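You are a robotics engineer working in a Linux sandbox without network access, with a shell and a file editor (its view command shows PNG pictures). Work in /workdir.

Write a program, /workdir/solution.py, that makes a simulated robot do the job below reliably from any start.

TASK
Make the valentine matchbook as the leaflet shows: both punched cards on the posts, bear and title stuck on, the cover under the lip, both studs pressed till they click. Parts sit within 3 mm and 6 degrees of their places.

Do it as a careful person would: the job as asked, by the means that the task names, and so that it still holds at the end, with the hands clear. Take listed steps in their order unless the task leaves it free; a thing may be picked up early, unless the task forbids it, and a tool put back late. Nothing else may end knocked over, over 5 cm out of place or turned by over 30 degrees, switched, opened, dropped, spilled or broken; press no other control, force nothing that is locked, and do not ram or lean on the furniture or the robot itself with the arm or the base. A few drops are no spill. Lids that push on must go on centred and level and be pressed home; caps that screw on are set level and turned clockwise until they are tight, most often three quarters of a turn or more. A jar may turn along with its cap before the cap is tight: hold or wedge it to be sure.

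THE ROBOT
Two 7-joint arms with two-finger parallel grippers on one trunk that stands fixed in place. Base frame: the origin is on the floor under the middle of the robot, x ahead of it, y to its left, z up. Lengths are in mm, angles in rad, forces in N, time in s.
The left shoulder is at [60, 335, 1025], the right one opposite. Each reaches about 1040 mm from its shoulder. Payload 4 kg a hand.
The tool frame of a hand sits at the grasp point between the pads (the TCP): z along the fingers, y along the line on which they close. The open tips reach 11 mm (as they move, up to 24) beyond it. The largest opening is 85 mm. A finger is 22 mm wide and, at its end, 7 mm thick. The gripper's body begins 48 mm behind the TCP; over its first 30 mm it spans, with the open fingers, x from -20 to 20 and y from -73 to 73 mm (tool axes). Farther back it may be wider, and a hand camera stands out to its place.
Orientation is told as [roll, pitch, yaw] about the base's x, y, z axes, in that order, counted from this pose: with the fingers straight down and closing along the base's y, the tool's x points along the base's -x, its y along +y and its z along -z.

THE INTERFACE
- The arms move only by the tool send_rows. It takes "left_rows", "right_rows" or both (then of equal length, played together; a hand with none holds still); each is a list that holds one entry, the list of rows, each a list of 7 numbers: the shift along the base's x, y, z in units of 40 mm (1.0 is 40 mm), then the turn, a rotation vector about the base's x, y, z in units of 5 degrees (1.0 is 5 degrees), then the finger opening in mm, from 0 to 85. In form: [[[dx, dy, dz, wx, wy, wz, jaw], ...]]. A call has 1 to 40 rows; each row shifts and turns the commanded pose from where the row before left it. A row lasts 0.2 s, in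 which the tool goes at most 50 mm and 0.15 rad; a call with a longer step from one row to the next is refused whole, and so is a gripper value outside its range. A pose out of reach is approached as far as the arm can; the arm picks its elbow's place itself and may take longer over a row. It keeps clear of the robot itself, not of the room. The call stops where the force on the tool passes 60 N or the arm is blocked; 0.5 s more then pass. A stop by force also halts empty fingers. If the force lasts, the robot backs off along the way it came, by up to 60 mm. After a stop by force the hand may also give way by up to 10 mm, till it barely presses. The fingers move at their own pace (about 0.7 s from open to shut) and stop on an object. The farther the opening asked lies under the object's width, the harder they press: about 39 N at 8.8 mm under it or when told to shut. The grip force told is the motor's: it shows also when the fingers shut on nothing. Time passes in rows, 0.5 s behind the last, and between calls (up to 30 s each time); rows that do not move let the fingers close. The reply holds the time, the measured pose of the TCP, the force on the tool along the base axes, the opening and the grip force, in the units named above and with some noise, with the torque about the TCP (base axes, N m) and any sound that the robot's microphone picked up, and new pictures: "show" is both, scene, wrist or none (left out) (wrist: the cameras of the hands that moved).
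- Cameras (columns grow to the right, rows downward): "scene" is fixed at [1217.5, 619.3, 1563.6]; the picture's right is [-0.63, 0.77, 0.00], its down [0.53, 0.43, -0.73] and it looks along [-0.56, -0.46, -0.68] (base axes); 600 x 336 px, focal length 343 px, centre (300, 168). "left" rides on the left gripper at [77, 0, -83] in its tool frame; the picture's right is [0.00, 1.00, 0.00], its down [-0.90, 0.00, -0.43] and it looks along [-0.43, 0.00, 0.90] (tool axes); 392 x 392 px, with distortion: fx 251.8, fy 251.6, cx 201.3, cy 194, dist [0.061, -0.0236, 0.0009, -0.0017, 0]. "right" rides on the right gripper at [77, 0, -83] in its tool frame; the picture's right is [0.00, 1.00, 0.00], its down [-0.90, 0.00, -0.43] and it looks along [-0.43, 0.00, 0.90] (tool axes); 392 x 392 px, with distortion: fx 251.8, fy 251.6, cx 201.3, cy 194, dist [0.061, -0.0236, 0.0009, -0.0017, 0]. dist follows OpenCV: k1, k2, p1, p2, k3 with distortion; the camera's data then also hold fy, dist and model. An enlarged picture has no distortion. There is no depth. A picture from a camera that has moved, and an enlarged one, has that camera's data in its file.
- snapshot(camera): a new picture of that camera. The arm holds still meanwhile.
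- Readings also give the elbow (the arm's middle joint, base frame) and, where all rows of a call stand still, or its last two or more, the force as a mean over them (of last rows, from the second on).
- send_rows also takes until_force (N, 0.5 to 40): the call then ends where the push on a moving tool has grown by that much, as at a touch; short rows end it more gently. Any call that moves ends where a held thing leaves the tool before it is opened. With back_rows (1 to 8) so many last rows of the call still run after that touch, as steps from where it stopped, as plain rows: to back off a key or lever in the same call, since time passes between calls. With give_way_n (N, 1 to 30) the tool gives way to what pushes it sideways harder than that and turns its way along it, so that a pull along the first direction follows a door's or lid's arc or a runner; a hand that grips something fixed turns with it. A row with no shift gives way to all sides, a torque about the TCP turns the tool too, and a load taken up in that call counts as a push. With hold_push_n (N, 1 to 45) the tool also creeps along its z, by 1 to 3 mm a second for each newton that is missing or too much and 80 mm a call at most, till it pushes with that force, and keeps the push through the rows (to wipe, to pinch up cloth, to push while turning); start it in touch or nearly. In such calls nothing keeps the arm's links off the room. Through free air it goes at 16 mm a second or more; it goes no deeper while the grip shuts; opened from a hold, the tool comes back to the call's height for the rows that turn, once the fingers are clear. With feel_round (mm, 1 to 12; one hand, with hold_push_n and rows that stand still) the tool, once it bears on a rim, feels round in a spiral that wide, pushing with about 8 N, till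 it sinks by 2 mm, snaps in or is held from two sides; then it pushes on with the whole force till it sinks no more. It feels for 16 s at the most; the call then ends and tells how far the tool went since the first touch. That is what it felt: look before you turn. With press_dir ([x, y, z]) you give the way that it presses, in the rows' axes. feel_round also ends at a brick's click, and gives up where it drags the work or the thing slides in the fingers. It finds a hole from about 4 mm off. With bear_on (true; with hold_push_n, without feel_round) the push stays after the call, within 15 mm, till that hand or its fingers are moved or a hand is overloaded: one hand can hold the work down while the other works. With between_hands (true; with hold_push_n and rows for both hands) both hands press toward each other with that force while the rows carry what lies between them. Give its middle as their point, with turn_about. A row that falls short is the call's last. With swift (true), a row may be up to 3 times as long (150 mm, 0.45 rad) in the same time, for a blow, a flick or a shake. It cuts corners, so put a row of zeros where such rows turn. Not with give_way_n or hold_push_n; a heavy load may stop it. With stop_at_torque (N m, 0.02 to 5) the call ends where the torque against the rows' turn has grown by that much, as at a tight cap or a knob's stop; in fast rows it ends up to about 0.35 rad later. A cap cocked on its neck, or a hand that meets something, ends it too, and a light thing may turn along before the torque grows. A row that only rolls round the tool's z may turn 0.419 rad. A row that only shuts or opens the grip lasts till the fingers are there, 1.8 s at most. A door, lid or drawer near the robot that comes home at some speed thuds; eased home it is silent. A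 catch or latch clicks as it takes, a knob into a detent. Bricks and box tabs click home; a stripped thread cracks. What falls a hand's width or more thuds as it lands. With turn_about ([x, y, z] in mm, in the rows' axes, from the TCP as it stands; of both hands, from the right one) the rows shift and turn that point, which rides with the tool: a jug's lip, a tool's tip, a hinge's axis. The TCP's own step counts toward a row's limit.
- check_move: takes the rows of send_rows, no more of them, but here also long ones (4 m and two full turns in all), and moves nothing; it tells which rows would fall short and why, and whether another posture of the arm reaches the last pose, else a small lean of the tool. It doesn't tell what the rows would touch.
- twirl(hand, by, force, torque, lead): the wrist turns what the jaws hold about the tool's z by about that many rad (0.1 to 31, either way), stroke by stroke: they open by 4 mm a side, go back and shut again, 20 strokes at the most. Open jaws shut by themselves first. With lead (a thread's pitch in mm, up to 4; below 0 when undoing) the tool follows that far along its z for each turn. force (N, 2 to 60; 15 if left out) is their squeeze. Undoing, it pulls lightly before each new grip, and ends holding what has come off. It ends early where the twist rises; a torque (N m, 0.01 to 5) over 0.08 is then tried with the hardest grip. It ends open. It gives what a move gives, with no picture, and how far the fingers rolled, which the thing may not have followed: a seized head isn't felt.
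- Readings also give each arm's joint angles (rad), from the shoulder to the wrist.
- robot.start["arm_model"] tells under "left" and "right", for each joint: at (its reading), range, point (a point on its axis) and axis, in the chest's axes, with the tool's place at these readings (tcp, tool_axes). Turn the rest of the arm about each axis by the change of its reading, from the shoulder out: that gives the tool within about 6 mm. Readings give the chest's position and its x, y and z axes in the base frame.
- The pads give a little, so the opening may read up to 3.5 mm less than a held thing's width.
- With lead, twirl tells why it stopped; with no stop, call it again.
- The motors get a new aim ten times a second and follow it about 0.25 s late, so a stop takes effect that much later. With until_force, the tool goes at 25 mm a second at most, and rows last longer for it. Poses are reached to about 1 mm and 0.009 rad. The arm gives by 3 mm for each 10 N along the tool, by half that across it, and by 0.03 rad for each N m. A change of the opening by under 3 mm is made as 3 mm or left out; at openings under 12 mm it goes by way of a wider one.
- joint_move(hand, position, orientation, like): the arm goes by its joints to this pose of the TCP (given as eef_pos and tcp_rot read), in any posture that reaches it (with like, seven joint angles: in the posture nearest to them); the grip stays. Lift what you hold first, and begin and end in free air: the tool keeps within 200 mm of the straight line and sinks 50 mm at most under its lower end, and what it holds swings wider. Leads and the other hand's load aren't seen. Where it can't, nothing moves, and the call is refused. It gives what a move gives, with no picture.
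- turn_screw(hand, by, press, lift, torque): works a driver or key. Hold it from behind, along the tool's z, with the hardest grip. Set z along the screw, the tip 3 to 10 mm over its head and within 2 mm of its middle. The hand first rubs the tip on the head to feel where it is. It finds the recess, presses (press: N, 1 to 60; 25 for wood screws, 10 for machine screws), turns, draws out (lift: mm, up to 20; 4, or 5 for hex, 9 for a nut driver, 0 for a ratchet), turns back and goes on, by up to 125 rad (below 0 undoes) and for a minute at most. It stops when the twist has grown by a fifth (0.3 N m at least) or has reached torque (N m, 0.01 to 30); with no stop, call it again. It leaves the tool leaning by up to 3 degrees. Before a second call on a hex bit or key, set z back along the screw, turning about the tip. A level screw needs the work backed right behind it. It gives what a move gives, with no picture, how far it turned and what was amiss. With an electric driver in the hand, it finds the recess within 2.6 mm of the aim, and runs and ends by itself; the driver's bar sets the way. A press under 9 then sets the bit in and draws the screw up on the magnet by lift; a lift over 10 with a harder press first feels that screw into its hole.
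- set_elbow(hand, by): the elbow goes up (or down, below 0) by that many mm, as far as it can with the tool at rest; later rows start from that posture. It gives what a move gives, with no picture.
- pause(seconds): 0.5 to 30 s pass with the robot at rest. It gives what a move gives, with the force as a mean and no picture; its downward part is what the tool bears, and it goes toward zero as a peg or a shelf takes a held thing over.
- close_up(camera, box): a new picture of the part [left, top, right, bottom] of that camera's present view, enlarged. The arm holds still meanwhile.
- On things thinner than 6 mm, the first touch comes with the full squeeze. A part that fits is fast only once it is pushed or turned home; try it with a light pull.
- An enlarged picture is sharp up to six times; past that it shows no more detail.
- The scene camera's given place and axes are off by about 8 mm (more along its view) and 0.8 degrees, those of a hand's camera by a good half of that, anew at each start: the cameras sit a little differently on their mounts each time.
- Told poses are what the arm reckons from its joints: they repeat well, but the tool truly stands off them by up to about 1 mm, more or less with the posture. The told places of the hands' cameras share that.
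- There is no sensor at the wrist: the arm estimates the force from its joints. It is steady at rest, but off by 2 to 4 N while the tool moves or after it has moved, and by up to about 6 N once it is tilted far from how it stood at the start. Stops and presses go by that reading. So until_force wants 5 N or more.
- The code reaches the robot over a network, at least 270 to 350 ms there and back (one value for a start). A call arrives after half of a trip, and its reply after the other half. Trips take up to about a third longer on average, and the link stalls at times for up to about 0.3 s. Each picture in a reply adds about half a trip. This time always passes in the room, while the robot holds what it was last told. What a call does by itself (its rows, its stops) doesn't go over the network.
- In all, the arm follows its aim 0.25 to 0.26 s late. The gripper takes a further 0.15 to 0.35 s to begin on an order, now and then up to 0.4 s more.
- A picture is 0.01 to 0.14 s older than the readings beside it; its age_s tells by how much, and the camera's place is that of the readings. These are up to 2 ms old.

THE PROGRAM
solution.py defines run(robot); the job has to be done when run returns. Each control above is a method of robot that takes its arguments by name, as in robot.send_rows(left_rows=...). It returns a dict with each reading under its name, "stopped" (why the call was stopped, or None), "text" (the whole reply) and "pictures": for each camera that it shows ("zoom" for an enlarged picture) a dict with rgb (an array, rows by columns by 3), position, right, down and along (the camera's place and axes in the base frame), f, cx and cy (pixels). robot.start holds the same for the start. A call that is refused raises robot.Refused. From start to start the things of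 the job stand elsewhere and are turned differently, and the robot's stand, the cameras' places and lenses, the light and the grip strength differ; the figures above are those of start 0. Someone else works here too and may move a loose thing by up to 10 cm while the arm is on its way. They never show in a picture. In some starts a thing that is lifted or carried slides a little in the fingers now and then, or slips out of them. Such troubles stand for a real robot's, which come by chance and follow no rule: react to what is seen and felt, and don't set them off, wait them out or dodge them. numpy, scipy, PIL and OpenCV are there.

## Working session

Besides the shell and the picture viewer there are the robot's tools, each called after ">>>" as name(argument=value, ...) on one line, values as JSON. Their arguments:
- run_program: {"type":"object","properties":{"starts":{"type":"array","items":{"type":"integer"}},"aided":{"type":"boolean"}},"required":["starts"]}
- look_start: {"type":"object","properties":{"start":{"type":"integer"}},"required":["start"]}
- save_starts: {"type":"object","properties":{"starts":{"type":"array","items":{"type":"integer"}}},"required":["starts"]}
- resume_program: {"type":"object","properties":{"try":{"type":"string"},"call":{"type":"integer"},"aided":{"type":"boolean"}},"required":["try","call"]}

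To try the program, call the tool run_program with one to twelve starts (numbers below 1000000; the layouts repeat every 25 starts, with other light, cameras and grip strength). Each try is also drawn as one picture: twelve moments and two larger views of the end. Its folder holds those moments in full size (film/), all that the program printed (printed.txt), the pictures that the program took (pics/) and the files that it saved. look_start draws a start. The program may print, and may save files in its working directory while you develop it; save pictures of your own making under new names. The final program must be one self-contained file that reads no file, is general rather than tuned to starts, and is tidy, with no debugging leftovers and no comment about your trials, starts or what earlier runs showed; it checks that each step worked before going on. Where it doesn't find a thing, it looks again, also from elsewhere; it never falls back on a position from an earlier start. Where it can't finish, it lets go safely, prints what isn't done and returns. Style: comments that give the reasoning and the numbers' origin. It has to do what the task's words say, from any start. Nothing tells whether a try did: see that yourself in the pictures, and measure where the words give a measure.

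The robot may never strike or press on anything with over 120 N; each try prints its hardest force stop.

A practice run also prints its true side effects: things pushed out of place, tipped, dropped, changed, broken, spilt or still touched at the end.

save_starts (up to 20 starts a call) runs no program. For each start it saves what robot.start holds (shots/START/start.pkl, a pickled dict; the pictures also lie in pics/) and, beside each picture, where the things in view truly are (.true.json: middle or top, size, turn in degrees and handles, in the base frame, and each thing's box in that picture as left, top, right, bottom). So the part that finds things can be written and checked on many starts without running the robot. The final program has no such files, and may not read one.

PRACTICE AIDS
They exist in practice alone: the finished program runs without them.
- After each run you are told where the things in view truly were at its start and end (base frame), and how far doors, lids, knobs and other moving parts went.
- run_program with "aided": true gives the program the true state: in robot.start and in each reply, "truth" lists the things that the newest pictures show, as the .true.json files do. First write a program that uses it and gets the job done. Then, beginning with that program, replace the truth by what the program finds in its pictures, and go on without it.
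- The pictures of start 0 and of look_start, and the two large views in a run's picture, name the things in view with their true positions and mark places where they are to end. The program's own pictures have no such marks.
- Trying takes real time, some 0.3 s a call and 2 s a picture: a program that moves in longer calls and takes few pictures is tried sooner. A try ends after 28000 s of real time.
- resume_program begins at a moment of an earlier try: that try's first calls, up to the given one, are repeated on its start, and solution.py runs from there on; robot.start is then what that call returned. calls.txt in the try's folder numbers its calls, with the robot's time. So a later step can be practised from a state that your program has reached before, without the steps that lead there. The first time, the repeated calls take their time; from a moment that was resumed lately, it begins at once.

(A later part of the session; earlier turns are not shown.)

```bash
cd /workdir; cat src/d_parts.py
```

```text
# ---------------------------------------------------------------- cards and stickers

PITCH = 4.5     # a card is threaded holes first: at this slope they reach the bottom with the finger tips


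class Book(Bench):
    """Keeping track of the book, which lies loose and creeps when it is touched, and of what lies about."""

    def __init__(self, robot):
        super().__init__(robot)
        self.closed = False
        self.parts = [Card("blue card", CARD, bed=(35, 185), place=(0, 2, 1.2)),
                      Card("pink card", CARD, bed=(35, -245), place=(0, 2, 2.4)),
                      Sticker("bear", BEAR, bed=(-60, 168), place=(0, -7.5, 4.8), hold=-8, pin=17,
                              route=[(-60, 118), (0, 118)]),
                      Title("title", TITLE, bed=(-60, -265), place=(0, -35, 9), hold=0, pin=3, route=[(-12, -265)])]

    def set_up(self):
        super().set_up()
        for part in self.parts:
            part.frame = self.board.moved(part.bed)

    def things(self, but=None):
        """Boxes for all that a part may lie on or a finger run into, in the board's frame."""
        body, top = (CLOSED, COVER_TOP) if self.closed else (WRAP, 0)
        half, post_top = (7, STUD_TOP) if self.closed else (3, POST_TOP)
        shapes = [self.book(body.corners + top * UP)]
        shapes += [self.book([(x - half, y - half, post_top), (x + half, y + half, post_top)]) for x, y in POSTS]
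        shapes += [part.frame(part.outline.corners) for part in self.parts if part is not but]
        return ROOM[:2] + FIXTURES + [bounds(self.board.local(points)) for points in shapes]

    def move_book(self, frame):
        self.book = Frame(vec(*frame.origin[:2], self.book.origin[2]), frame.level().axes)

    def fit_book(self, picture, outline=WRAP, height=0.0, reach=6.0):
        frame, agree = fit(picture, picture.red(), raised(self.book, height), outline, reach, vec(5, 5, 0.2, 0.05, 0.05, 3))
        log("book", raised(frame, -height).seen_from(self.board), agree.sum())
        if agree.sum() < 25:
            raise Failure("the wrap is no longer where it was")
        self.move_book(frame)

    def measure_book(self, arm):
        """From where the hand stands. The plinth is as bright as the shut book, so its red lip gives the start."""
        if self.closed:
            picture = arm.zoom(self.book(CLOSED.corners), margin=20)
            self.move_book(fit(picture, picture.redness(), raised(self.book, COVER_TOP), LIP, 4)[0])
            self.fit_book(picture, CLOSED, COVER_TOP, reach=2.5)
        else:
            self.fit_book(arm.zoom(self.book(WRAP.corners), margin=20))

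    def look_at_book(self):
        """Find the book within 10 cm of where it was, in a view that no hand hides."""
        arm = self.right
        self.make_way(arm)
        self.travel(arm, self.viewpoint(arm, self.book(0, 0 if self.closed else -30, 0), -90, 270, 25, -90, aside=25), jaw=85)
        picture = arm.snapshot()
        image, outline, height = (picture.redness(), LIP, COVER_TOP) if self.closed else (picture.red(), WRAP, 0)
        frame, score = search(picture, image, raised(self.book, height), (100, 100), outline, range(-21, 22, 3))
        log("book coarse", frame.seen_from(self.board), score)
        if score > 0.55:                    # else a fallen part spoils its shape, and its edges have to tell
            self.move_book(frame)
        self.measure_book(arm)
        truth(arm.robot, "wrap", cam="right")

    def see_socket(self, picture, x):
        """The mouth of the post at x: a grey spot in a ring of brass, which the red lip may partly cover."""
        def contrast(flat, mouth, *_):
            ring = widened(mouth, 7) - mouth
            return cv2.matchTemplate(flat, ring / ring.sum() - mouth / mouth.sum(), cv2.TM_CCORR)

        image = np.clip(picture.yellowness() + self.closed * picture.redness(), 0, 0.2)
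        socket, score = sweep(picture, image, self.book.moved((x, 43, POST_TOP)), (7, 7), SOCKET, [0], 0.1, contrast)
        log("socket", self.book.local(socket.origin), score)
        if score < (0.09 if self.closed else 0.02):     # a mouth gives 0.12 or more in the lip, 0.03 or more in the open
            raise Failure("a post's mouth is not to be seen")
        return socket

    def find_posts(self, picture):
        """The wrap's edges give its frame; the posts, which matter most, refine it unless they are hidden."""
        self.fit_book(picture)
        with suppress(Failure):
            a, b = (self.book.local(self.see_socket(picture, x).origin) - (x, 43, POST_TOP) for x in (18, -18))
            if np.linalg.norm(a - b) < 1.5:
                self.book = self.book.moved((a + b) / 2)

    def on_book(self, part, end=82):
        """Whether a part's middle lies on the book, short of this y."""
        x, y, z = self.book.local(part.frame.origin)
        return abs(x) < 35 and (-53 if self.closed else -147) < y < end and z > -3

    def hold_book(self, part=None):
        """The left hand bears on the shut cover, between the posts, or beside a part that lies there."""
        x, y, _ = self.book.local(part.frame.origin) if part else (0, 0, 0)
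        spot = (0, 15, COVER_TOP) if self.closed else (0, 46, 2.4) if y < 5 else (x - 24 if x > -4 else x + 24, y + 20, 2.4)
        hold = posed(CORNER, self.book.axes @ PRESSER, self.book(spot))
        self.travel(self.left, raised(hold, 15), jaw=0, height=25)
        self.left.lower(hold, 8, 2)
        if not self.left.press(6, depth=16):
            raise Failure("the left hand does not get a hold on the book")

    def lift_left(self):
        """Take the left hand off the book without dragging it."""
        self.left.ease()
        self.left.shift(12 * UP, speed=3, rest=0)
        self.left.shift(self.book.axes @ vec(-20, 35, 25))


class Fetching(Book):
    """Finding a flat part and taking it, on its bed or wherever it has come to lie."""

    def look_down(self, arm, point, distance):
        """With the camera straight above, a thing's place in the picture does not depend on its height."""
        toward = bearing(arm.shoulder - point)
        self.make_way(arm)
        self.travel(arm, self.viewpoint(arm, point, toward, distance, 25, toward, aside=25), jaw=85)

    def rests(self, part, frame):
        """The ways in which a part can rest here: as low as the ground allows, or tipped over a near edge."""
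        frame = frame.level()
        points = self.board.local(frame(part.area))
        rise = heights(self.things(part), points) + part.outline.thickness - points[:, 2]
        plane = np.column_stack([np.ones(len(points)), part.area[:, :2]])
        solutions = [linprog([1, *weight], -plane, -rise, bounds=(None, None)).x
                     for weight in ((0, 0), (3, 0), (-3, 0), (0, 3), (0, -3))]
        for z, along_x, along_y in dict.fromkeys(tuple(solution.round(3)) for solution in solutions):
            yield frame.moved(z * UP, np.degrees(np.arctan([along_y, -along_x, 0])))

    def look_closely(self, part, guess):
        """Whether the part lies within 16 mm of a guess. If so, its frame is brought up to date."""
        arm = self.right
        self.look_down(arm, guess.origin, 170)
        picture = arm.zoom(guess(part.outline.corners), margin=25)
        frame, likeness = part.hunt(picture, guess, (16, 16), range(-15, 16, 3), 1)
        frame, score = max((part.see(picture, rest) for rest in self.rests(part, frame)), key=lambda seen: seen[1])
        log("found", part.name, frame.seen_from(self.board), rotvec(frame.level().axes.T @ frame.axes), likeness, score); keep("found", picture, frame=frame)
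        truth(arm.robot, part.name.split()[0] + " p", "padded " + part.name, cam=arm.side)
        if likeness > 0.5 and score > 0.6:
            part.frame, part.face, part.lost = frame, part.face or (picture, frame), False
        return not part.lost

    def find_part(self, part):
        """Look where it last lay; else over the board and the table round it, then closely at the likeliest spots."""
        if self.look_closely(part, part.frame):
            return
        spots = []
        for y in (200, 60, -90, -240):
            around = self.board.moved((-10, y, -2))
            self.look_down(self.right, around.origin, 280)
            picture = self.right.snapshot(); keep("tile", picture)
            spots.append(part.hunt(picture, around, (130, 100), part.yaws, 2))
        log("spotted", part.name, *[v for f, s in spots for v in (self.board.local(f.origin)[:2].round(), s)])
        if part.face is None:               # its shape alone does not tell it from another part
            spots = [spot for spot in spots
                     if not any(near(spot[0].origin, other.frame.origin) for other in self.parts if other is not part)]
        for frame, _ in sorted(spots, key=lambda spot: -spot[1])[:3]:
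            with self.guarded():
                if self.look_closely(part, frame):
                    return
        raise Failure(f"the {part.name} is nowhere to be seen")

    def choose_grip(self, part, frame, grips, end, spin=0):
        """The first grip (arm, point, axes, width, opening, depth) that has room at the part and can bring it to `end`.

        The fingers close across the part's x, or across its y if the grip is spun by a quarter turn.
        """
        boxes, spun, width = grown(self.things(part), 1.5, 0), turn(spin * UP), 2 * part.half[int(spin != 0)]
        arms = [(self.right, -90)] + [(self.left, 90)] * isinstance(part, Card)
        for depth, spare, (y, lean), (arm, toward) in itertools.product((part.depth, part.least_depth), (12, 5), grips, arms):
            point, axes, opening = spun @ vec(0, y, 0), spun @ orient(-90, lean, toward), width + spare
            start, goal = (pinch(f(point), f.axes @ axes, width, depth) for f in (frame, end))
            if (all(self.free(arm, raised(start, up), jaw, boxes, 0.3) for up, jaw in ((0, width), (0, opening), (25, opening)))
                    and all(self.free(arm, raised(goal, up), opening) for up in (0, 25))):
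                return arm, point, axes, width, opening, depth
        return None

    def pick(self, part, arm, point, axes, width, opening, depth):
        """Pinch a part by its edges and lift it. Gives its frame in the tool's."""
        def pose():
            return pinch(part.frame(point), part.frame.axes @ axes, width, depth)

        part.lost = True                    # until it is seen in its place
        self.make_way(arm)
        self.travel(arm, raised(pose(), 25), jaw=opening)
        picture = arm.zoom(part.frame(part.outline.corners), margin=12)
        frame, score = part.see(picture, part.frame)
        log("locate", part.name, frame.seen_from(self.board), score)
        if score < 0.55:
            raise Failure(f"the {part.name} is not where it was")
        part.frame = frame
        arm.lower(pose(), 8, 3, 0)
        if depth < part.depth:              # there is ground under its edges, and the finger tips have to scrape it
            arm.press(3, step=0.7, depth=3.5)
            log("scraped", arm.tool.origin - pose().origin, arm.aim.origin - pose().origin, arm.reading("ft_force"), arm.lean_and_yaw(axes))
            arm.shift((tip(width) - tip(opening)) * UP, speed=2, rest=0)
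        arm.seize(width, width - 3, width - 6)          # gently, lest a card buckle
        log("gripped", arm.side, point, depth, arm.reading("grip_width"), arm.reading("grasp_force"), arm.tool.origin - pose().origin, arm.reading("ft_force"))
        held = part.frame.seen_from(arm.tool)
        if isinstance(part, Sticker) and self.on_book(part, end=55):    # its glue may have taken there
            self.hold_book(part)
            arm.shift(10 * UP, speed=1)
            log("peeled", arm.reading("ft_force"), arm.tool.origin - pose().origin)
            self.lift_left()
        else:
            arm.shift(10 * UP, speed=5)
        return held

    def plan_slide(self, part, end):
        """A shift after which a card lies flat and can be pinched: off a slope, or part way over an edge."""
        boxes, start = self.things(part), part.frame
        level = self.board.local(start.origin)[2] - part.outline.thickness
        if start.axes[2, 2] < 0.99:         # it leans by over 8 degrees
            foot = Frame(start.origin + 28 * heading(bearing(start.axes[:, 2])), start.axes)
            return next(self.rests(part, foot)).origin - start.origin
        middle = np.array([10 * heading(a) for a in range(0, 360, 45)])
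        for angle, distance in itertools.product(sorted(range(-180, 180, 15), key=abs), range(8, 150, 4)):
            way = heading(self.book.yaw - 90 + angle)
            short, *path = [Frame(start.origin + step * way, start.axes) for step in np.r_[distance - 6, np.linspace(0, distance, 6)[1:]]]
            if (heights(boxes, self.board.local(path[-1](middle))).min() > level - 2
                    and all(heights(boxes, self.board.local(frame(part.area[::3]))).max() < level + 1 for frame in path)
                    and self.choose_grip(part, short, part.grips()[:9], end)):
                return distance * way
        raise Failure(f"no hand can take the {part.name} as it lies")

    def slide(self, part, shift):
        """Drag a card by the finger tips, set behind its middle so that they stay over firm ground."""
        arm, jaw, way = self.right, 28, shift / np.linalg.norm(shift)
        spot = vec(*-(way @ part.frame.axes)[:2] * (part.half - 20), 0)
        pose = posed(vec(-11, 0, tip(jaw)), self.board.axes @ orient(-90, 45, -90), part.frame(spot))
        on_book = self.on_book(part, end=5)
        part.lost = True
        self.make_way(arm)
        self.travel(arm, raised(pose, 25), jaw=jaw)
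        if on_book:
            self.hold_book()
        arm.lower(pose, 10, 5)
        arm.press(3, step=1, depth=12)
        arm.shift(1.25 * shift + 5 * way, speed=5)      # it creeps under the fingers by a fifth of the way, and they give
        log("slid", self.board.local(part.frame.origin + shift), arm.reading("ft_force"))
        arm.shift(20 * UP, speed=4)
        if on_book:
            self.lift_left()
            self.look_at_book()

    @staticmethod
    def carry(arm, held, stops):
        arm.go(*[carrying(held, stop) for stop in stops])

    def return_to_bed(self, part, grip):
        arm, held = grip[0], self.pick(part, *grip)
        part.frame = self.board.moved(part.bed)
        self.travel(arm, carrying(held, raised(part.frame, 12)), height=15)
        arm.lower(carrying(held, part.frame), 5, 0)
        arm.release(arm.reading("grip_width") + 12)
        arm.shift(25 * UP, speed=4)

    def take(self, part, end):
        """Get hold of a part so that it can be brought to `end`. Gives the arm and the part's frame in the tool's.

        If it lies badly, any grip will do to put it back on its bed. A card can be slid, too; a sticker clings.
        """
        upright, bed = [(y, lean) for lean in (0, 20, -20) for y in part.spots], self.board.moved(part.bed)
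        for _ in range(4):
            if part.lost:
                self.find_part(part)
            if grip := self.choose_grip(part, part.frame, part.grips(), end):
                return grip[0], self.pick(part, *grip)
            if grip := next(filter(None, (self.choose_grip(part, part.frame, upright, bed, spin) for spin in part.spins)), None):
                self.return_to_bed(part, grip)
            elif isinstance(part, Card):
                self.slide(part, self.plan_slide(part, end))
        raise Failure(f"the {part.name} cannot be brought to where a hand can take it")


class Placing(Fetching):
    """Putting the flat parts on the book."""

    def misplacement(self, part):
        """How far a part lies off its place, as a share of what is allowed."""
        error = part.frame.seen_from(self.book.moved(part.place))
        log("misplaced", part.name, error)
        return max(np.linalg.norm(error.origin) / 3, np.linalg.norm(rotvec(error.axes)) / 6)

    def thread_card(self, part):
        def place(height, back=0.0):
            """The card with its holes' upper rims at this height over the posts' feet."""
            return self.book.moved((0, 43 - back, height), (-PITCH, 0, 0)).moved((0, -41, 0))

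        def look():
            return arm.zoom(self.book([(x, y, 4) for x in (-35, 35) for y in (15, 82)]), margin=5)

        def card():
            return held.carried_by(arm.tool)

        arm, held = self.take(part, place(POST_TOP))
        for _ in range(6):
            # High up the card hides the wrap, and its edges show against the dark mat.
            self.travel(arm, carrying(held, place(45)), height=25)
            held = part.follow(arm.zoom(card()(CARD.corners)), card(), vec(1, 5, 2, 4, 2, 1), 5)[0].seen_from(arm.tool)
            # Just short of the posts, one picture holds both them and the holes.
            arm.lower(carrying(held, place(POST_TOP + 3, back=14)), 6, 0)
            picture = look()
            self.find_posts(picture)
            held = part.follow(picture, card(), vec(2, 3, 0.05, 0.05, 0.5, 1))[0].seen_from(arm.tool)
            arm.lower(carrying(held, place(POST_TOP + 2)), 5, 3, 1.5, 0)
            log("above", self.book.local(card()(0, 41, 0)))
            arm.shift(-4.5 * UP, speed=1)
            holes = self.book.local(part.follow(look(), card(), vec(2, 0.1, 0.05, 5, 0.5, 1))[0](0, 41, 0))
            log("holes", holes)
            if holes[2] < POST_TOP - 0.7:
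                break
            arm.shift(10 * UP, speed=3)
        else:
            raise Failure(f"the {part.name} does not go onto the posts")
        arm.release(part.width + 7)
        arm.shift(25 * UP, speed=8)
        self.check_card(arm, part)

    def check_card(self, arm, part):
        picture = arm.zoom(self.book([(x, y, 0) for x in (-35, 35) for y in (-46, 82)]), margin=5)
        self.fit_book(picture)
        part.frame, score = part.follow(picture, self.book.moved(part.place), vec(2, 3, 0.3, 1, 0.3, 2))
        if score < 0.3 or self.misplacement(part) > 1:
            raise Failure(f"the {part.name} lies off its place")
        part.frame, part.lost = self.book.moved(part.place), False

    def stick(self, part):
        """The right hand brings a sticker. Its glue clings to fingers, so the left pins it down before they open."""
        def place():
            return self.book.moved(part.place)

        def see(guess):
            frame, score = part.see(arm.zoom(place()(part.outline.corners), margin=20), guess)
            if score < 0.6:
                raise Failure(f"the {part.name} is not over its place")
            return frame

        def pin(x, y, z):
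            return posed(CORNER, self.book.axes @ PRESSER, place()(x, part.pin + y, z))

        arm, gap = self.right, 1.6          # the finger tips reach 1.2 mm under the sticker
        self.look_at_book()
        if part.lost:
            self.find_part(part)
        if self.misplacement(part) < 0.8:   # it has fallen just right
            self.rest(arm)
            self.travel(self.left, pin(0, 0, 15), jaw=0, height=25)
            self.left.lower(pin(0, 0, 0), 8, 2)
        else:
            held = self.take(part, place())[1]
            from_bed = np.linalg.norm(self.board.local(part.frame.origin) - part.bed) < 15
            stops = [self.board.moved((x, y, 0)) for x, y in part.route] * int(from_bed) + [place()]
            level = place().origin[2] + 10
            self.carry(arm, held, [raised(frame, level - frame.origin[2]) for frame in [part.frame] + stops])
            self.measure_book(arm)
            self.travel(self.left, pin(-20, 40, 30), jaw=0)
            held = see(held.carried_by(arm.tool)).seen_from(arm.tool)
            arm.lower(carrying(held, place()), 8, 4, gap)
            log("lowered", place().local(held.carried_by(arm.tool).origin), arm.reading("ft_force"))
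            self.left.lower(pin(0, 0, gap), 12, 2)
        self.left.press(4, step=1)
        log("pinned", place().local(self.left.tool(CORNER)), self.left.reading("ft_force"), arm.reading("ft_force"))
        spot, holding = self.left.tool.origin, arm.source is not None
        if holding:                         # the open fingers keep the book down, should the sticker cling to the left one
            arm.release(part.width + 7)
            arm.shift(-1.5 * UP, speed=1)
        self.left.steer(spot)
        self.left.press(3, step=1)
        for _ in range(4):                  # the cover goes along with the finger, and each millimetre skews its spine by 8 degrees
            if np.linalg.norm((self.left.tool.origin - spot)[:2]) > 0.4:
                self.left.steer(spot)
        log("pressed", place().local(self.left.tool(CORNER)), self.left.reading("ft_force"))
        self.lift_left()
        log("stripper", arm.reading("ft_force"), place().local(arm.tool(-11, 0, tip(arm.jaw))))
        if holding:
            arm.shift(self.book.axes @ vec(0, -10, 25), speed=5)
        self.look_at_book()
        part.frame, part.lost = see(place()), False
        if self.misplacement(part) > 1:     # pulling it off again would spoil the book
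            print(f"not done: the {part.name} has stuck a little off its place")
```

```bash
cd /workdir; cat src/f_studs.py
```

```text
# ---------------------------------------------------------------- studs

# A stud's frame lies in the middle of its head, z pointing away from the pin. Rims: radius and height.
HEAD = np.array([radius * heading(a) + z * UP for radius, z in ((7, -5.3), (7, 2.8), (5.2, 5.3)) for a in range(0, 360, 15)])
PIN = 11.0                                  # from the head's middle to the pin's point
# It can rest on its pin, on pin and rim, on its side, on its bevel or on its top.
RESTS = [turn(tilt * heading(a)) for tilt in (0, 43, 90, 137, 180) for a in range(0, 360, 15 if tilt % 180 else 360)]
ROUND = np.array([heading(a)[:2] for a in range(0, 360, 15)]).T
HOLDER = Outline(box(-7, 7, -7, 7), 8.5, holes=[(0, 0, 1.75)], spacing=1)
PINCHED = Outline([np.clip(7 * heading(a)[:2], (-7, -6.2), (7, 6.2)) for a in range(0, 360, 10)], 7.0)
JAW = 22                                    # the opening in which a stud is taken or left
OVERHEAD = 36                               # at this lean the camera looks straight down on a stud in the fingers


def red_blobs(redness, pixel):
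    """Patches of a stud's size, as (row, column) pairs, cut out in several ways.

    Red print that touches a stud is parted from it by a higher level, or trimmed off where it is under 5 mm wide.
    """
    for level, trim in itertools.product((0.15, 0.21, 0.27, 0.33), (0, 2.4 / pixel)):
        _, cores, stats, _ = cv2.connectedComponentsWithStats(np.uint8(widened(redness <= level, trim) == 0))
        for k in np.flatnonzero(stats[:, 4] * pixel ** 2 > 15):
            blob = np.argwhere(widened(cores == k, 1.5 * trim) * redness > level)
            if (len(blob) * pixel ** 2 > 80 and np.ptp(blob, axis=0).max() * pixel < 24
                    and np.percentile(redness[tuple(blob.T)], 75) > level + 0.04):
                yield blob


def overhang(picture, extent, stud):
    """By how many mm the head at this frame sticks out of a silhouette, in each direction."""
    return ((picture.pixels(stud(HEAD)) @ ROUND).max(0) - extent) * picture.pixel_size(stud.origin)


def silhouette(picture, point, reach, turns):
    """How far the head near a point extends in 24 directions, in pixels: the red patch that fits one of the turns best."""
    pixel, rated = picture.pixel_size(point), []
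    models = np.array([overhang(picture, 0, Frame(point, axes)) for axes in turns])
    for blob in red_blobs(picture.redness(), pixel):
        extent = ((blob[:, ::-1] + 0.5) @ ROUND).max(0) + 0.35 / pixel      # its rounded edge is not quite as red
        shifts = (models - extent * pixel) @ ROUND.T / 12
        errors, distance = np.abs(models - extent * pixel - shifts @ ROUND).mean(1), np.linalg.norm(shifts[0])
        if distance < reach:
            rated.append((errors.min() + 0.02 * distance, extent))
    if not rated:
        raise Failure("no stud is to be seen where one should be")
    best = min(rating for rating, _ in rated)
    return next(extent for rating, extent in rated if rating < best + 0.15)     # in doubt, the one that is least cut


def fit_stud(views, guess, freedom):
    """Fit the head to (picture, silhouette) pairs. Gives its frame and the mean misfit in mm."""
    def moved(c):
        return Frame(guess.origin + c[:3], turn(c[3:]) @ guess.axes)

    def errors(c):
        return np.concatenate([overhang(*view, moved(c)) for view in views])

    change = np.zeros(6)
    for weigh in (lambda r: r / 3, tamed):
        change = least_squares(lambda c: np.r_[weigh(errors(c) / 0.3), c / freedom], change, method="lm").x
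    return moved(change), np.abs(errors(change)).mean()


def unlikeness(views, stud):
    """How badly the stud's turn fits: the outlines' misfit in mm without shift and swell, less a bonus for the pin.

    The outline hardly tells the head's top from its underside. The pin does, unless the head hides it.
    """
    free = np.column_stack([*ROUND, np.ones(24)])
    shape = np.eye(24) - free @ np.linalg.pinv(free)
    pin = stud(np.outer(np.linspace(6.5, 10, 8), -UP))
    brass = [np.median(np.nan_to_num(picture.sample(picture.yellowness(), pin))) for picture, _ in views
             if stud.local(picture.eye.origin)[2] < 0.42 * np.linalg.norm(stud.local(picture.eye.origin))]
    return np.mean([np.abs(shape @ overhang(*view, stud)) for view in views]) - (np.clip(max(brass), 0, 0.1) if brass else 0.05)


def stature(axes):
    """How high the middle of a stud that is turned so lies over the ground."""
    return -(np.vstack([HEAD, -PIN * UP]) @ axes[2]).min()


def pin_at(held, axes, point):
    """The pose near these axes in which the held stud stands upright with its point there."""
    return posed(held(0, 0, -PIN), turn(np.degrees(np.cross(axes @ held.axes[:, 2], UP))) @ axes, point)


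class Studs(Folds):
    """The studs lie about, standing or toppled. They are first stood in the holders, out of the hands' way."""

    def __init__(self, robot):
        super().__init__(robot)
        self.parked = {}                    # holder's place -> frame of the stud in it
        self.strays = []                    # points at which other studs were seen
        self.fastened = []                  # x of the posts that have their stud

    def obstacles(self, but):
        """What stands on the board, as boxes; a stud at `but` is left out."""
        boxes = grown(self.things()[2:], 1, 0.5)
        for point in self.strays + [stud.origin for stud in self.parked.values()]:
            x, y, z = self.board.local(point)
            if not near(point, but):
                boxes.append((x - 8, x + 8, y - 8, y + 8, z + 9, 0))
        return boxes

    def settled(self):
        """Where the studs are that need no more looking for."""
        return [stud.origin for stud in self.parked.values()] + [self.book(x, 43, STUD_TOP - 5) for x in self.fastened]

    def survey(self, shift):
        """Look over the board and the table round it for red things of a stud's size; `shift` varies the views."""
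        found = []
        for y in (shift - 190, shift + 70):
            picture = self.overview(y)
            plane, eye = self.board.moved((-15, y, -2)), picture.eye.origin
            redness = flatten(picture, picture.redness(), plane, 150, 150, 1.0)
            for blob in red_blobs(redness, 1.0):
                low = plane(*blob.mean(0) - 150, 0)
                high = low + (eye - low) * 14 / (eye - low)[2]      # on the book it lies that much higher
                on_book = np.all(np.abs(self.book.local(high)[:2]) < (35, 53))
                found.append((np.percentile(redness[tuple(blob.T)], 75), high if on_book else low))
        points = [point for strength, point in sorted(found, key=lambda entry: -entry[0]) if strength > 0.24]
        self.parked = {spot: stud for spot, stud in self.parked.items() if any(near(stud.origin, p) for p in points)}
        self.strays = []
        for point in points:
            if not any(near(point, other) for other in self.settled() + self.strays):
                self.strays.append(point)
        log("strays", *[self.board.local(p) for p in self.strays])

    def overview(self, y):
        self.make_way(self.right)
        self.travel(self.right, self.viewpoint(self.right, self.board(0, y, 0), -20, 360, 10, 180, aside=25), jaw=85)
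        return self.right.snapshot()

    def inspect(self, point):
        """How a stud lies, from a view from above and one from the side."""
        arm, views = self.right, []
        self.make_way(arm)
        toward = bearing(arm.shoulder - point)
        for yaw in (toward, toward + 90):
            self.travel(arm, self.viewpoint(arm, point, yaw, 160, 30, toward, aside=25), jaw=85)
            picture = arm.zoom(point, 30)
            views.append((picture, silhouette(picture, point, 20, RESTS)))
        middle = fit_stud(views, Frame(point), vec(20, 20, 20, 0.01, 0.01, 0.01))[0].origin
        stud = min((Frame(middle, axes) for axes in RESTS), key=lambda stud: unlikeness(views, stud))
        stud, error = fit_stud(views, stud, vec(20, 20, 20, 0.01, 0.01, 10))
        if error > 0.6 or any(near(middle, other) for other in self.settled()):
            raise Failure("the red thing is not a loose stud")
        # Two views give the height to 2 mm only; the surface that it rests on gives it better.
        place = self.board.local(stud.origin) - stature(stud.axes) * UP
        levels = list(heights(self.things(), place + 5 * np.c_[ROUND.T, np.zeros(24)]))
        levels += [HOLDER_FLOOR for spot in HOLDERS if np.linalg.norm(place[:2] - spot) < 3]
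        off = min(np.subtract(levels, place[2]), key=lambda off: abs(off - 1))      # its top shines, so it is seen too low
        stud = fit_stud(views[:1], raised(stud, off if abs(off - 1) < 3 else 1), vec(5, 5, 0.01, 0.01, 0.01, 5))[0]
        log("stud", self.board.local(stud.origin), stud.axes[:, 2], "error", error, "ground", place[2])
        return stud

    def stud_grips(self, stud, parking):
        """Poses in which to pinch a stud, each with the hand's lean when it puts the stud down.

        The hand turns a stud by a quarter turn at most, as it goes from leaning 60 degrees one way to 35 the other.
        """
        def grip(yaw, lean, dip=0, depth=None, aside=0):
            depth = depth or min(4.5 if tilt < 20 else 5.5, stature(stud.axes) - 1.5)   # to the head's rim, but off the ground
            return pinch(stud.origin + aside * heading(yaw), orient(yaw, lean, yaw), 14, depth), lean - dip

        tilt, head = np.degrees(np.arccos(np.clip(stud.axes[2, 2], -1, 1))), bearing(stud.axes[:, 2])
        if tilt < 20:
            yield from (grip(yaw, lean) for lean in (OVERHEAD, 15, 50) for yaw in self.yaws())
        elif tilt < 160:
            dip, leans = (tilt, (60, 40, 20, -35, -20)) if parking else (tilt - 90, (0, 20, -20, 40, -35, 60))
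            yield from (grip(head + 90 - 90 * way, lean, way * dip) for lean in leans for way in (1, -1)
                        if -36 < lean - way * dip < 61)
        elif not parking:
            yield from (grip(yaw, 60, 90) for yaw in self.yaws())
        if not parking:                     # in a tight spot any grip will do to get it out, best a square one
            yaws = sorted(head + np.arange(0, 360, 10), key=lambda yaw: abs((yaw - head + 45) % 90 - 45))
            yield from (grip(yaw, lean, 0, depth, aside) for depth in (None, 2, 0.5) for yaw in yaws
                        for lean, aside in ((0, 0), (27, 0), (-27, 0), (40, 0), (0, 8), (0, -8)))

    def yaws(self):
        return [self.board.yaw - 90 + a for a in sorted(range(-180, 180, 15), key=abs)]

    def stud_moves(self, stud, holder):
        """Free moves (arm, grip, pose and stud's frame at the end): into a holder, else onto the open mat."""
        def fits(pose):
            return all(self.free(arm, raised(pose, up), opening, boxes, 0.5) for up, opening in ((0, 14), (0, JAW), (22, JAW)))

        boxes = self.obstacles(stud.origin)
        for (grip, lean), arm in itertools.product(self.stud_grips(stud, holder is not None), self.hands()):
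            held = stud.seen_from(grip)
            height = MAT + stature(orient(0, lean) @ held.axes)
            ends = [holder(0, 0, 8)] if holder else [self.board(-68, y, height) for y in (-70, -10, 50)]
            for end, end_yaw in itertools.product(ends, self.yaws()) if fits(grip) else ():
                pose = posed(held.origin, orient(end_yaw, lean, end_yaw), end)
                lowest = self.board.local(pose(hand_balls(JAW)[:, :3]))[:, 2].min()
                pose = raised(pose, max(0, MAT + 1.5 - lowest))
                if fits(pose):
                    yield arm, grip, pose, Frame(end, pose.axes @ held.axes)

    def plan_stud(self, stud, holder):
        """A move into the holder, else one after which there is such a move, else any into the open."""
        to_the_mat = list(itertools.islice(self.stud_moves(stud, None), 60))
        for move in itertools.chain(self.stud_moves(stud, holder),
                                    (move for move in to_the_mat if any(self.stud_moves(move[3], holder))), to_the_mat):
            log("plan", move[0].side, move[0].lean_and_yaw(move[1].axes), move[0].lean_and_yaw(move[2].axes), self.board.local(move[3].origin))
            return move
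        raise Failure("no hand can take the stud as it lies")

    @staticmethod
    def see_stud(picture, guess, spread, reach=8.0):
        """Correct a stud's place sideways, and a lying one's bearing. A poor outline leaves the guess as it is."""
        freedom = vec(spread, spread, 0.01, 0.01, 0.01, 5 if abs(guess.axes[2, 2]) < 0.9 else 0.01)
        stud, error = fit_stud([(picture, silhouette(picture, guess.origin, reach, [guess.axes]))], guess, freedom)
        log("see stud", stud.origin - guess.origin, rotvec(stud.axes @ guess.axes.T), error)
        return stud if error < 0.7 else guess

    def pick_stud(self, arm, stud, grip):
        """Gives the stud's frame in the tool's."""
        self.travel(arm, raised(grip, 22), jaw=JAW, height=30)
        seen = self.see_stud(arm.zoom(stud.origin, 22), stud, 5)
        arm.lower(grip.seen_from(stud).carried_by(seen), 8, 3, 0)
        held = seen.seen_from(arm.tool)
        held.origin[1] = 0                  # the fingers bring it to the middle
        arm.seize(14.5, 0)                  # 14 mm across, 16 from top to point
        arm.shift(7 * UP, speed=4)
        return held

    def ferry(self, arm, held, goal):
        """Carry a stud slowly and as low as the things on the board allow, so that it stays near if it falls."""
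        def lift(pose):
            return next((up for up in range(0, 60, 2) if clearance(raised(pose, up).seen_from(self.board), balls, boxes) > 4), 60)

        start, goal = (Frame(pose(held.origin), pose.axes) for pose in (arm.tool, goal))
        balls, boxes = np.vstack([hand_balls(14), [*held.origin, PIN]]), ROOM + self.obstacles(start.origin)
        poses = [posed(held.origin, step.axes, step.origin) for step in arm.between(start, goal, 10)]
        lifts = maximum_filter1d([lift(pose) for pose in poses], 5)         # the arm lags by a row or two
        arm.go(*map(raised, poses, lifts), speed=12)

    def peer(self, arm, held, axes, hole):
        """Hold the stud short of a hole so that one picture shows both. Gives it and the stud's frame in the tool's."""
        pose = pin_at(held, axes, hole - 24 * heading(bearing(axes[:, 0])) + 5 * UP)
        self.ferry(arm, held, pose)
        arm.lower(pose, 3, 0)
        stud = held.carried_by(arm.tool)
        picture = arm.zoom([hole, stud.origin], 13)
        if axes[2, 0] > 0:                  # only from above does its rim show between the fingers
            rim = Frame(stud(0, 0, 2), turn(arm.tool.yaw * UP))
            # In the fingers' shadow it is darker than all around it, as well as redder.
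            red, green = picture.red(), picture.rgb[..., 1]
            seen, agree = fit(picture, np.minimum(red - 1.6 * green, 0) - 0.7 * green, rim, PINCHED, 3,
                              vec(2, 0.4, 0.01, 0.01, 0.01, 0.01))
            log("held stud", seen.seen_from(rim).origin, agree.mean()); keep("peer", picture, rim=rim)
            held = Frame(stud.origin + seen.origin - rim.origin, stud.axes).seen_from(arm.tool)
        truth(arm.robot, "press stud", cam=arm.side)
        return picture, held

    def park(self, arm, held, axes, holder):
        def depth():
            return -holder.local(held.carried_by(arm.tool)(0, 0, -PIN))[2]

        picture, held = self.peer(arm, held, axes, holder.origin)
        holder, agree = fit(picture, picture.red(), holder, HOLDER, 3.5, vec(4, 4, 1.5, 0.01, 0.01, 3))
        log("holder", holder.seen_from(self.board), agree.mean())
        if agree.mean() < 0.5:
            raise Failure("the holder is not where it should be")
        arm.lower(pin_at(held, axes, holder.origin), 4, 2.5, 1.5)
        arm.press(4, step=2.5, depth=10)
        log("in holder", depth(), arm.reading("ft_force"))
        if depth() < 2:
            arm.feel_round()
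            log("felt round", depth(), arm.reading("ft_force"))
        arm.ease()
        arm.release(JAW)
        arm.shift(22 * UP, speed=6)
        truth(arm.robot, "press stud", cam=arm.side)

    def stand_up(self, point):
        """Bring the stud near this point into a free holder."""
        def room(spot):
            place = self.board(*spot, 0)
            return min([60] + [np.linalg.norm(other - place) for other in self.strays if not near(other, point)]) + near(place, point)

        spot = max((spot for spot in HOLDERS if spot not in self.parked), key=room)
        holder = self.board.moved((*spot, HOLDER_TOP))
        for _ in range(6):
            stud = self.inspect(point)
            self.strays = [other for other in self.strays if not near(other, stud.origin)]
            if stud.axes[2, 2] > 0.9 and np.linalg.norm(holder.local(stud.origin)[:2]) < 4:
                self.parked[spot] = stud
                return
            arm, grip, pose, end = self.plan_stud(stud, holder)
            self.make_way(arm)
            held = self.pick_stud(arm, stud, grip)
            if near(end.origin, holder.origin):
                self.park(arm, held, pose.axes, holder)
            else:
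                self.ferry(arm, held, pose)
                arm.lower(pose, 5, 0)
                arm.release(JAW)
                arm.send([], rest=5)        # let it come to rest between the fingers
                arm.shift(22 * UP, speed=6)
            point = end.origin
        raise Failure("the stud does not stay as it is put")

    def gather_studs(self, count):
        """See to it that so many studs stand in the holders."""
        failures = 0
        self.survey(0)
        while len(self.parked) < count:
            if failures >= 4 and self.parked and self.left.busy:     # it may lie under that hand, which the other stud sets free
                return
            if failures == 8:
                raise GiveUp("a stud cannot be found or stood up")
            before = len(self.parked)
            with self.guarded():
                if self.strays:
                    self.stand_up(self.strays[failures // 2 % len(self.strays)])
            self.survey((0, 0, -50, 50)[failures % 4])
            failures += len(self.parked) <= before

    def fasten(self, x):
        """Press a stud from a holder into the post at x."""
        def point():
            return socket.local(held.carried_by(arm.tool)(0, 0, -PIN))

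        if len(self.parked) + len(self.fastened) < 2:       # one has fallen, and may lie in the way
            self.gather_studs(2 - len(self.fastened))
        arm, axes = self.right, self.book.axes @ orient(-90, OVERHEAD, -90)
        stud = self.parked.pop(min(self.parked))
        held = self.pick_stud(arm, stud, pinch(stud.origin, axes, 14, 4.5))
        for again in range(3):
            picture, held = self.peer(arm, held, axes, self.book(x, 43, LIP_TOP))
            socket = self.see_socket(picture, x)
            lip = np.nanmedian(picture.sample(picture.redness(), plane_grid(self.book.moved((x, 37, LIP_TOP)), 4, 2, 1)))
            log("lip check", lip)
            if lip < 0.1:
                raise Failure("the red lip does not lie over the post and the cover")
            snaps = self.shared["snaps"]
            arm.lower(pin_at(held, axes, socket.origin), 5, 3.5, 2.5)
            log("over socket", point())
            arm.press(5, depth=16)
            log("entered", point(), arm.reading("ft_force"))
            if again and point()[2] > -0.5:
                arm.feel_round()
                log("felt round", point(), arm.reading("ft_force"))
            if point()[2] < -0.5:
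                arm.press(22)
                log("pressed", point(), arm.reading("ft_force"))
            arm.ease()
            if self.shared["snaps"] > snaps:
                self.fastened.append(x)
                arm.release(JAW)
                arm.shift(22 * UP, speed=6)
                return
            arm.shift(10 * UP, speed=3)
        raise Failure("the stud does not click into its post")
```

```bash
cd /workdir; cat src/e_folds.py; cat dev/lg.sh dev/sm.sh dev/e1.py
```

```text
LIP_END = Outline(box(-35, 35, 50, 82), 1.0)
LIP_HOLE = Outline([2.2 * heading(a)[:2] for a in range(0, 360, 20)], 0.0)


class Flap:
    """A narrow strip and a panel that hinge on one end of the back, and the hand that folds them.

    Pushing on the panel bends the inner crease alone, and card springs back. So each crease is first
    overbent by itself: the inner one by pushing, the outer one by pinching the panel and swinging it.
    """

    def __init__(self, book, arm, side, strip, x, edge):
        self.book, self.arm, self.side, self.strip, self.x, self.edge = book, arm, side, strip, x, edge

    def step(self, inner, outer, along, roll, pitch, opening, off=0.5, outside=0.0):
        """Pose and opening that put the outer finger's tip `along` the panel, `off` its outer face.

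        inner and outer are the creases' angles; the wrist leans outward by roll, toward the robot by pitch.
        """
        a, c = np.radians(inner), np.radians(inner + outer)
        out = 52 + self.strip * np.cos(a) + along * np.cos(c) + off * np.sin(c)
        up = -0.5 + self.strip * np.sin(a) + along * np.sin(c) - off * np.cos(c)
        axes = self.book.axes @ turn(vec(-self.side * roll, 0, 0)) @ orient(180, pitch, 180)
        anchor = vec(self.edge, -self.side * (opening / 2 + outside), tip(opening))
        return posed(anchor, axes, self.book(self.x, self.side * out, up)), opening

    def play(self, steps, speed):
        try:
            self.arm.play([self.step(*step) for step in steps], speed)
        except Slip:                        # the flap stays between the fingers, so folding can go on
            self.arm.play([self.step(*steps[-1])], speed)
        if VERBOSE: hinges(self.arm.robot, str(steps[-1][:2]))


class Folds(Placing):
    def fold_cover(self):
        left, right = self.left, self.right
        cover = Flap(self.book, right, -1, 7, 0, 0)
        self.hold_book()
        start = cover.step(0, 0, 93, 45, 0, 30, 3.7)[0]
        self.travel(right, raised(start, 30), jaw=30)
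        self.fit_book(right.zoom(self.book(WRAP.corners)))
        cover.book = self.book
        right.lower(cover.step(0, 0, 93, 45, 0, 30, 3.7)[0], 6, 0)
        cover.play([(0, 0, 85, 45, 0, 30, 4)], 3)
        cover.play([(3, 3, 84.5, 45, 0, 30, 4), (8, 7, 83, 45, 0, 30, 3), (17, 13, 78, 45, 0, 30, 2)]
                   + [(inner, 10, 75, 45, 0, 30) for inner in (35, 50, 65, 80, 95, 108, 118)], 8)
        cover.play([(105, 7, 75, 40, 5, 30), (95, 7, 75, 30, 10, 30), (85, 5, 75, 15, 20, 30), (77, 3, 75, 10, 30, 30)], 8)
        cover.play([(77, 3, 75, 10, 30, opening) for opening in (20, 10, 0, 0, 0)], 3)
        cover.play([(inner, 80 - inner, 75, 10, 30, 0) for inner in (60, 40, 20, 0, -22)], 2)
        cover.play([(-22, angle + 22, 75, 90 - angle, 30, 0) for angle in (88, 94)], 8)
        cover.play([(inner, 94 - inner, 75, -4, 30, 0) for inner in (0, 20, 35, 50)], 2)
        cover.play([(50, 44, 75, -4, 30, opening) for opening in (10, 20, 30)], 3)
        cover.play([(56, 56, 72, 5, 20, 30), (62, 62, 68, 25, 10, 30), (70, 70, 65, 45, 0, 30),
                    (76, 76, 65, 45, 0, 30, 2)], 8)
        cover.play([(76, 76, 65, 45, 0, opening, 2) for opening in (20, 10, 0)], 3)
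        left.shift(8 * UP, speed=3, rest=0)
        left.shift(self.book.axes @ vec(-20, 30, 30), speed=10)
        cover.play([(85, 85, 65, 45, 0, 0, 4), (90, 90, 62, 45, 0, 0, 7)], 5)
        if not right.press(10, depth=24):
            raise Failure("the right hand does not get the cover down")
        log("cover held", self.book.local(right.tool(0, 7, tip(0))), right.reading("ft_force"))
        hinges(right.robot, "cover down")

    def check_cover(self, picture):
        """The folded cover ends short of the posts: the card's pink shows between them, but not behind them."""
        card, cover = (tint(picture.colour(plane_grid(self.book.moved(middle), 10, half, 1)), 0.1)
                       for middle, half in (((2, 45, 2.4), 3), ((12, 26, COVER_TOP), 6)))
        log("cover check", np.linalg.norm(card - cover))
        if np.linalg.norm(card - cover) < 0.035:    # a third of what the two colours differ by
            raise Failure("the cover does not lie over the cards")

    def fold_lip(self):
        left = self.left
        lip = Flap(self.book, left, 1, 8, -22, -11)
        self.travel(left, raised(lip.step(0, 0, 32, 40, 30, 30, 4)[0], 25), jaw=30, height=35)
        picture = left.zoom(self.book(LIP_END.corners), margin=15)
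        self.fit_book(picture, LIP_END)
        self.check_cover(picture)
        lip.book = self.book
        left.lower(lip.step(0, 0, 28, 40, 30, 30, 4)[0], 8, 3, 0)
        lip.play([(0, 0, 18.5, 40, 30, 30, 4.3)], 3)
        lip.play([(3, 3, 18, 40, 30, 30, 3.5), (10, 8, 17, 40, 30, 30, 2.5), (22, 12, 15, 40, 30, 30, 1.5)]
                 + [(inner, 8, 13, 40, 30, 30) for inner in (42, 57, 72, 87, 102, 118)], 3)
        lip.play([(95, 7, 13, 30, 30, 30), (85, 5, 12, 20, 30, 30), (77, 3, 11, 10, 30, 30)], 3)
        lip.play([(77, 3, 11, 10, 30, opening) for opening in (20, 10, 0, 0, 0)], 3)
        lip.play([(inner, 80 - inner, 11, 10, 30, 0) for inner in (60, 40, 20, 0)] + [(0, 85, 11, 5, 30, 0)], 2)
        lip.play([(inner, 85 - inner, 11, 5, 30, 0) for inner in (20, 35, 48)], 2)
        left.grip(30)                       # the arm keeps still: the fingers open late and would carry the lip along
        lip.play([(45, 38, 11, 5, 30, 30), (56, 56, 12, 10, 30, 30), (62, 62, 13, 25, 30, 30), (70, 70, 13, 40, 30, 30)], 3)
        lip.play([(76, 76, 8, 42, 30, 30, 0.5, 7), (81, 81, 9, 45, 30, 30, 0.5, 7)], 1.5)
        lip.play([(81, 81, 9, 45, 30, opening, 0.5, 7) for opening in (25, 20, 15, 10, 0, 0, 0)], 1)
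        lip.play([(85, 85, 9, 40, 30, 0, 0.5, 7)], 1)
        self.seat_lip()

    def lip_error(self):
        """By how much the lip's free hole lies beyond its post."""
        around = self.book.moved((18, 43, LIP_TOP))
        picture = self.left.zoom(around.origin, 16)
        darkness = -np.minimum(picture.red(), 1.8 * picture.rgb[..., 2])    # red and white count alike, brass as dark
        hole, score = search(picture, darkness, around, (2, 8), LIP_HOLE, [0], 0.25, 2.5)
        log("hole", around.local(hole.origin), score, self.book.local(self.left.tool(-11, -7, tip(0))), self.left.reading("ft_force")); keep("hole", picture, around=around)
        hinges(self.left.robot, "lip down")
        if score < 0.5:
            raise Failure("the lip's hole is not to be seen")
        return around.local(hole.origin)[1]

    def seat_lip(self):
        """Press the lip down and work it along till its holes lie over the posts."""
        left, along = self.left, self.book.axes[:, 1]
        if not left.press(4, depth=14):
            raise Failure("the left hand does not get the lip down")
        error = self.lip_error()
        if error < -2.5:                    # the foot leans in; pressed beyond the posts, the lip levers it up
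            left.ease()
            left.shift(6 * UP - 7 * along, speed=2)
            left.press(6, depth=14)
        for _ in range(6):
            if abs(error) > 1.5:            # a stud's point finds the post through a hole that is this far off
                left.shift(-np.clip(error, -2, 2) * along, speed=0.5, rest=2)
                error = self.lip_error()
        if abs(error) > 3:
            raise Failure("the lip's holes do not come over the posts")
#!/bin/bash
# lg.sh run start [from-checkpoint] [exclude-regex]
sed -n "/${3:-CHECKPOINT setup}/,\$p" /workdir/runs/$1_start$2/log.txt | grep -v -E "^[0-9.]+ rest |rated|NEAR|unwound${4:+|$4}" | python3 -c "
import sys
for l in sys.stdin:
    l=l.rstrip()
    print(l[:12]+' CRASH '+l[-260:] if 'CRASH' in l else l[:190])"
#!/bin/bash
# sm.sh run [extra-regex]: troubles and outcome of each start
for d in /workdir/runs/$1_start*; do echo "== $(basename $d)"; grep -A1 -E 'TROUBLE' $d/log.txt | grep -v '^--' | cut -c1-260; grep -E "CRASH" $d/log.txt | python3 -c "
import sys
for l in sys.stdin: print('CRASH',l.strip()[-230:])"; [ -n "$2" ] && grep -E "$2" $d/log.txt | cut -c1-200; grep -E 'DONE' $d/log.txt; done; true
def job(robot):
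    if 'STATE' in globals():
        st=state(); j=restore(robot,Matchbook,st)
        if st['name']=='trouble':
            j.resume=NAMES.index(short(j.now))
            if not j.left.busy: j.look_at_book()
        else: j.resume=NAMES.index(st['name'])+1
    else:
        j=Matchbook(robot); _T[0]=j.shared
    if 'prepare' in globals(): prepare(j)
    j.make()
```

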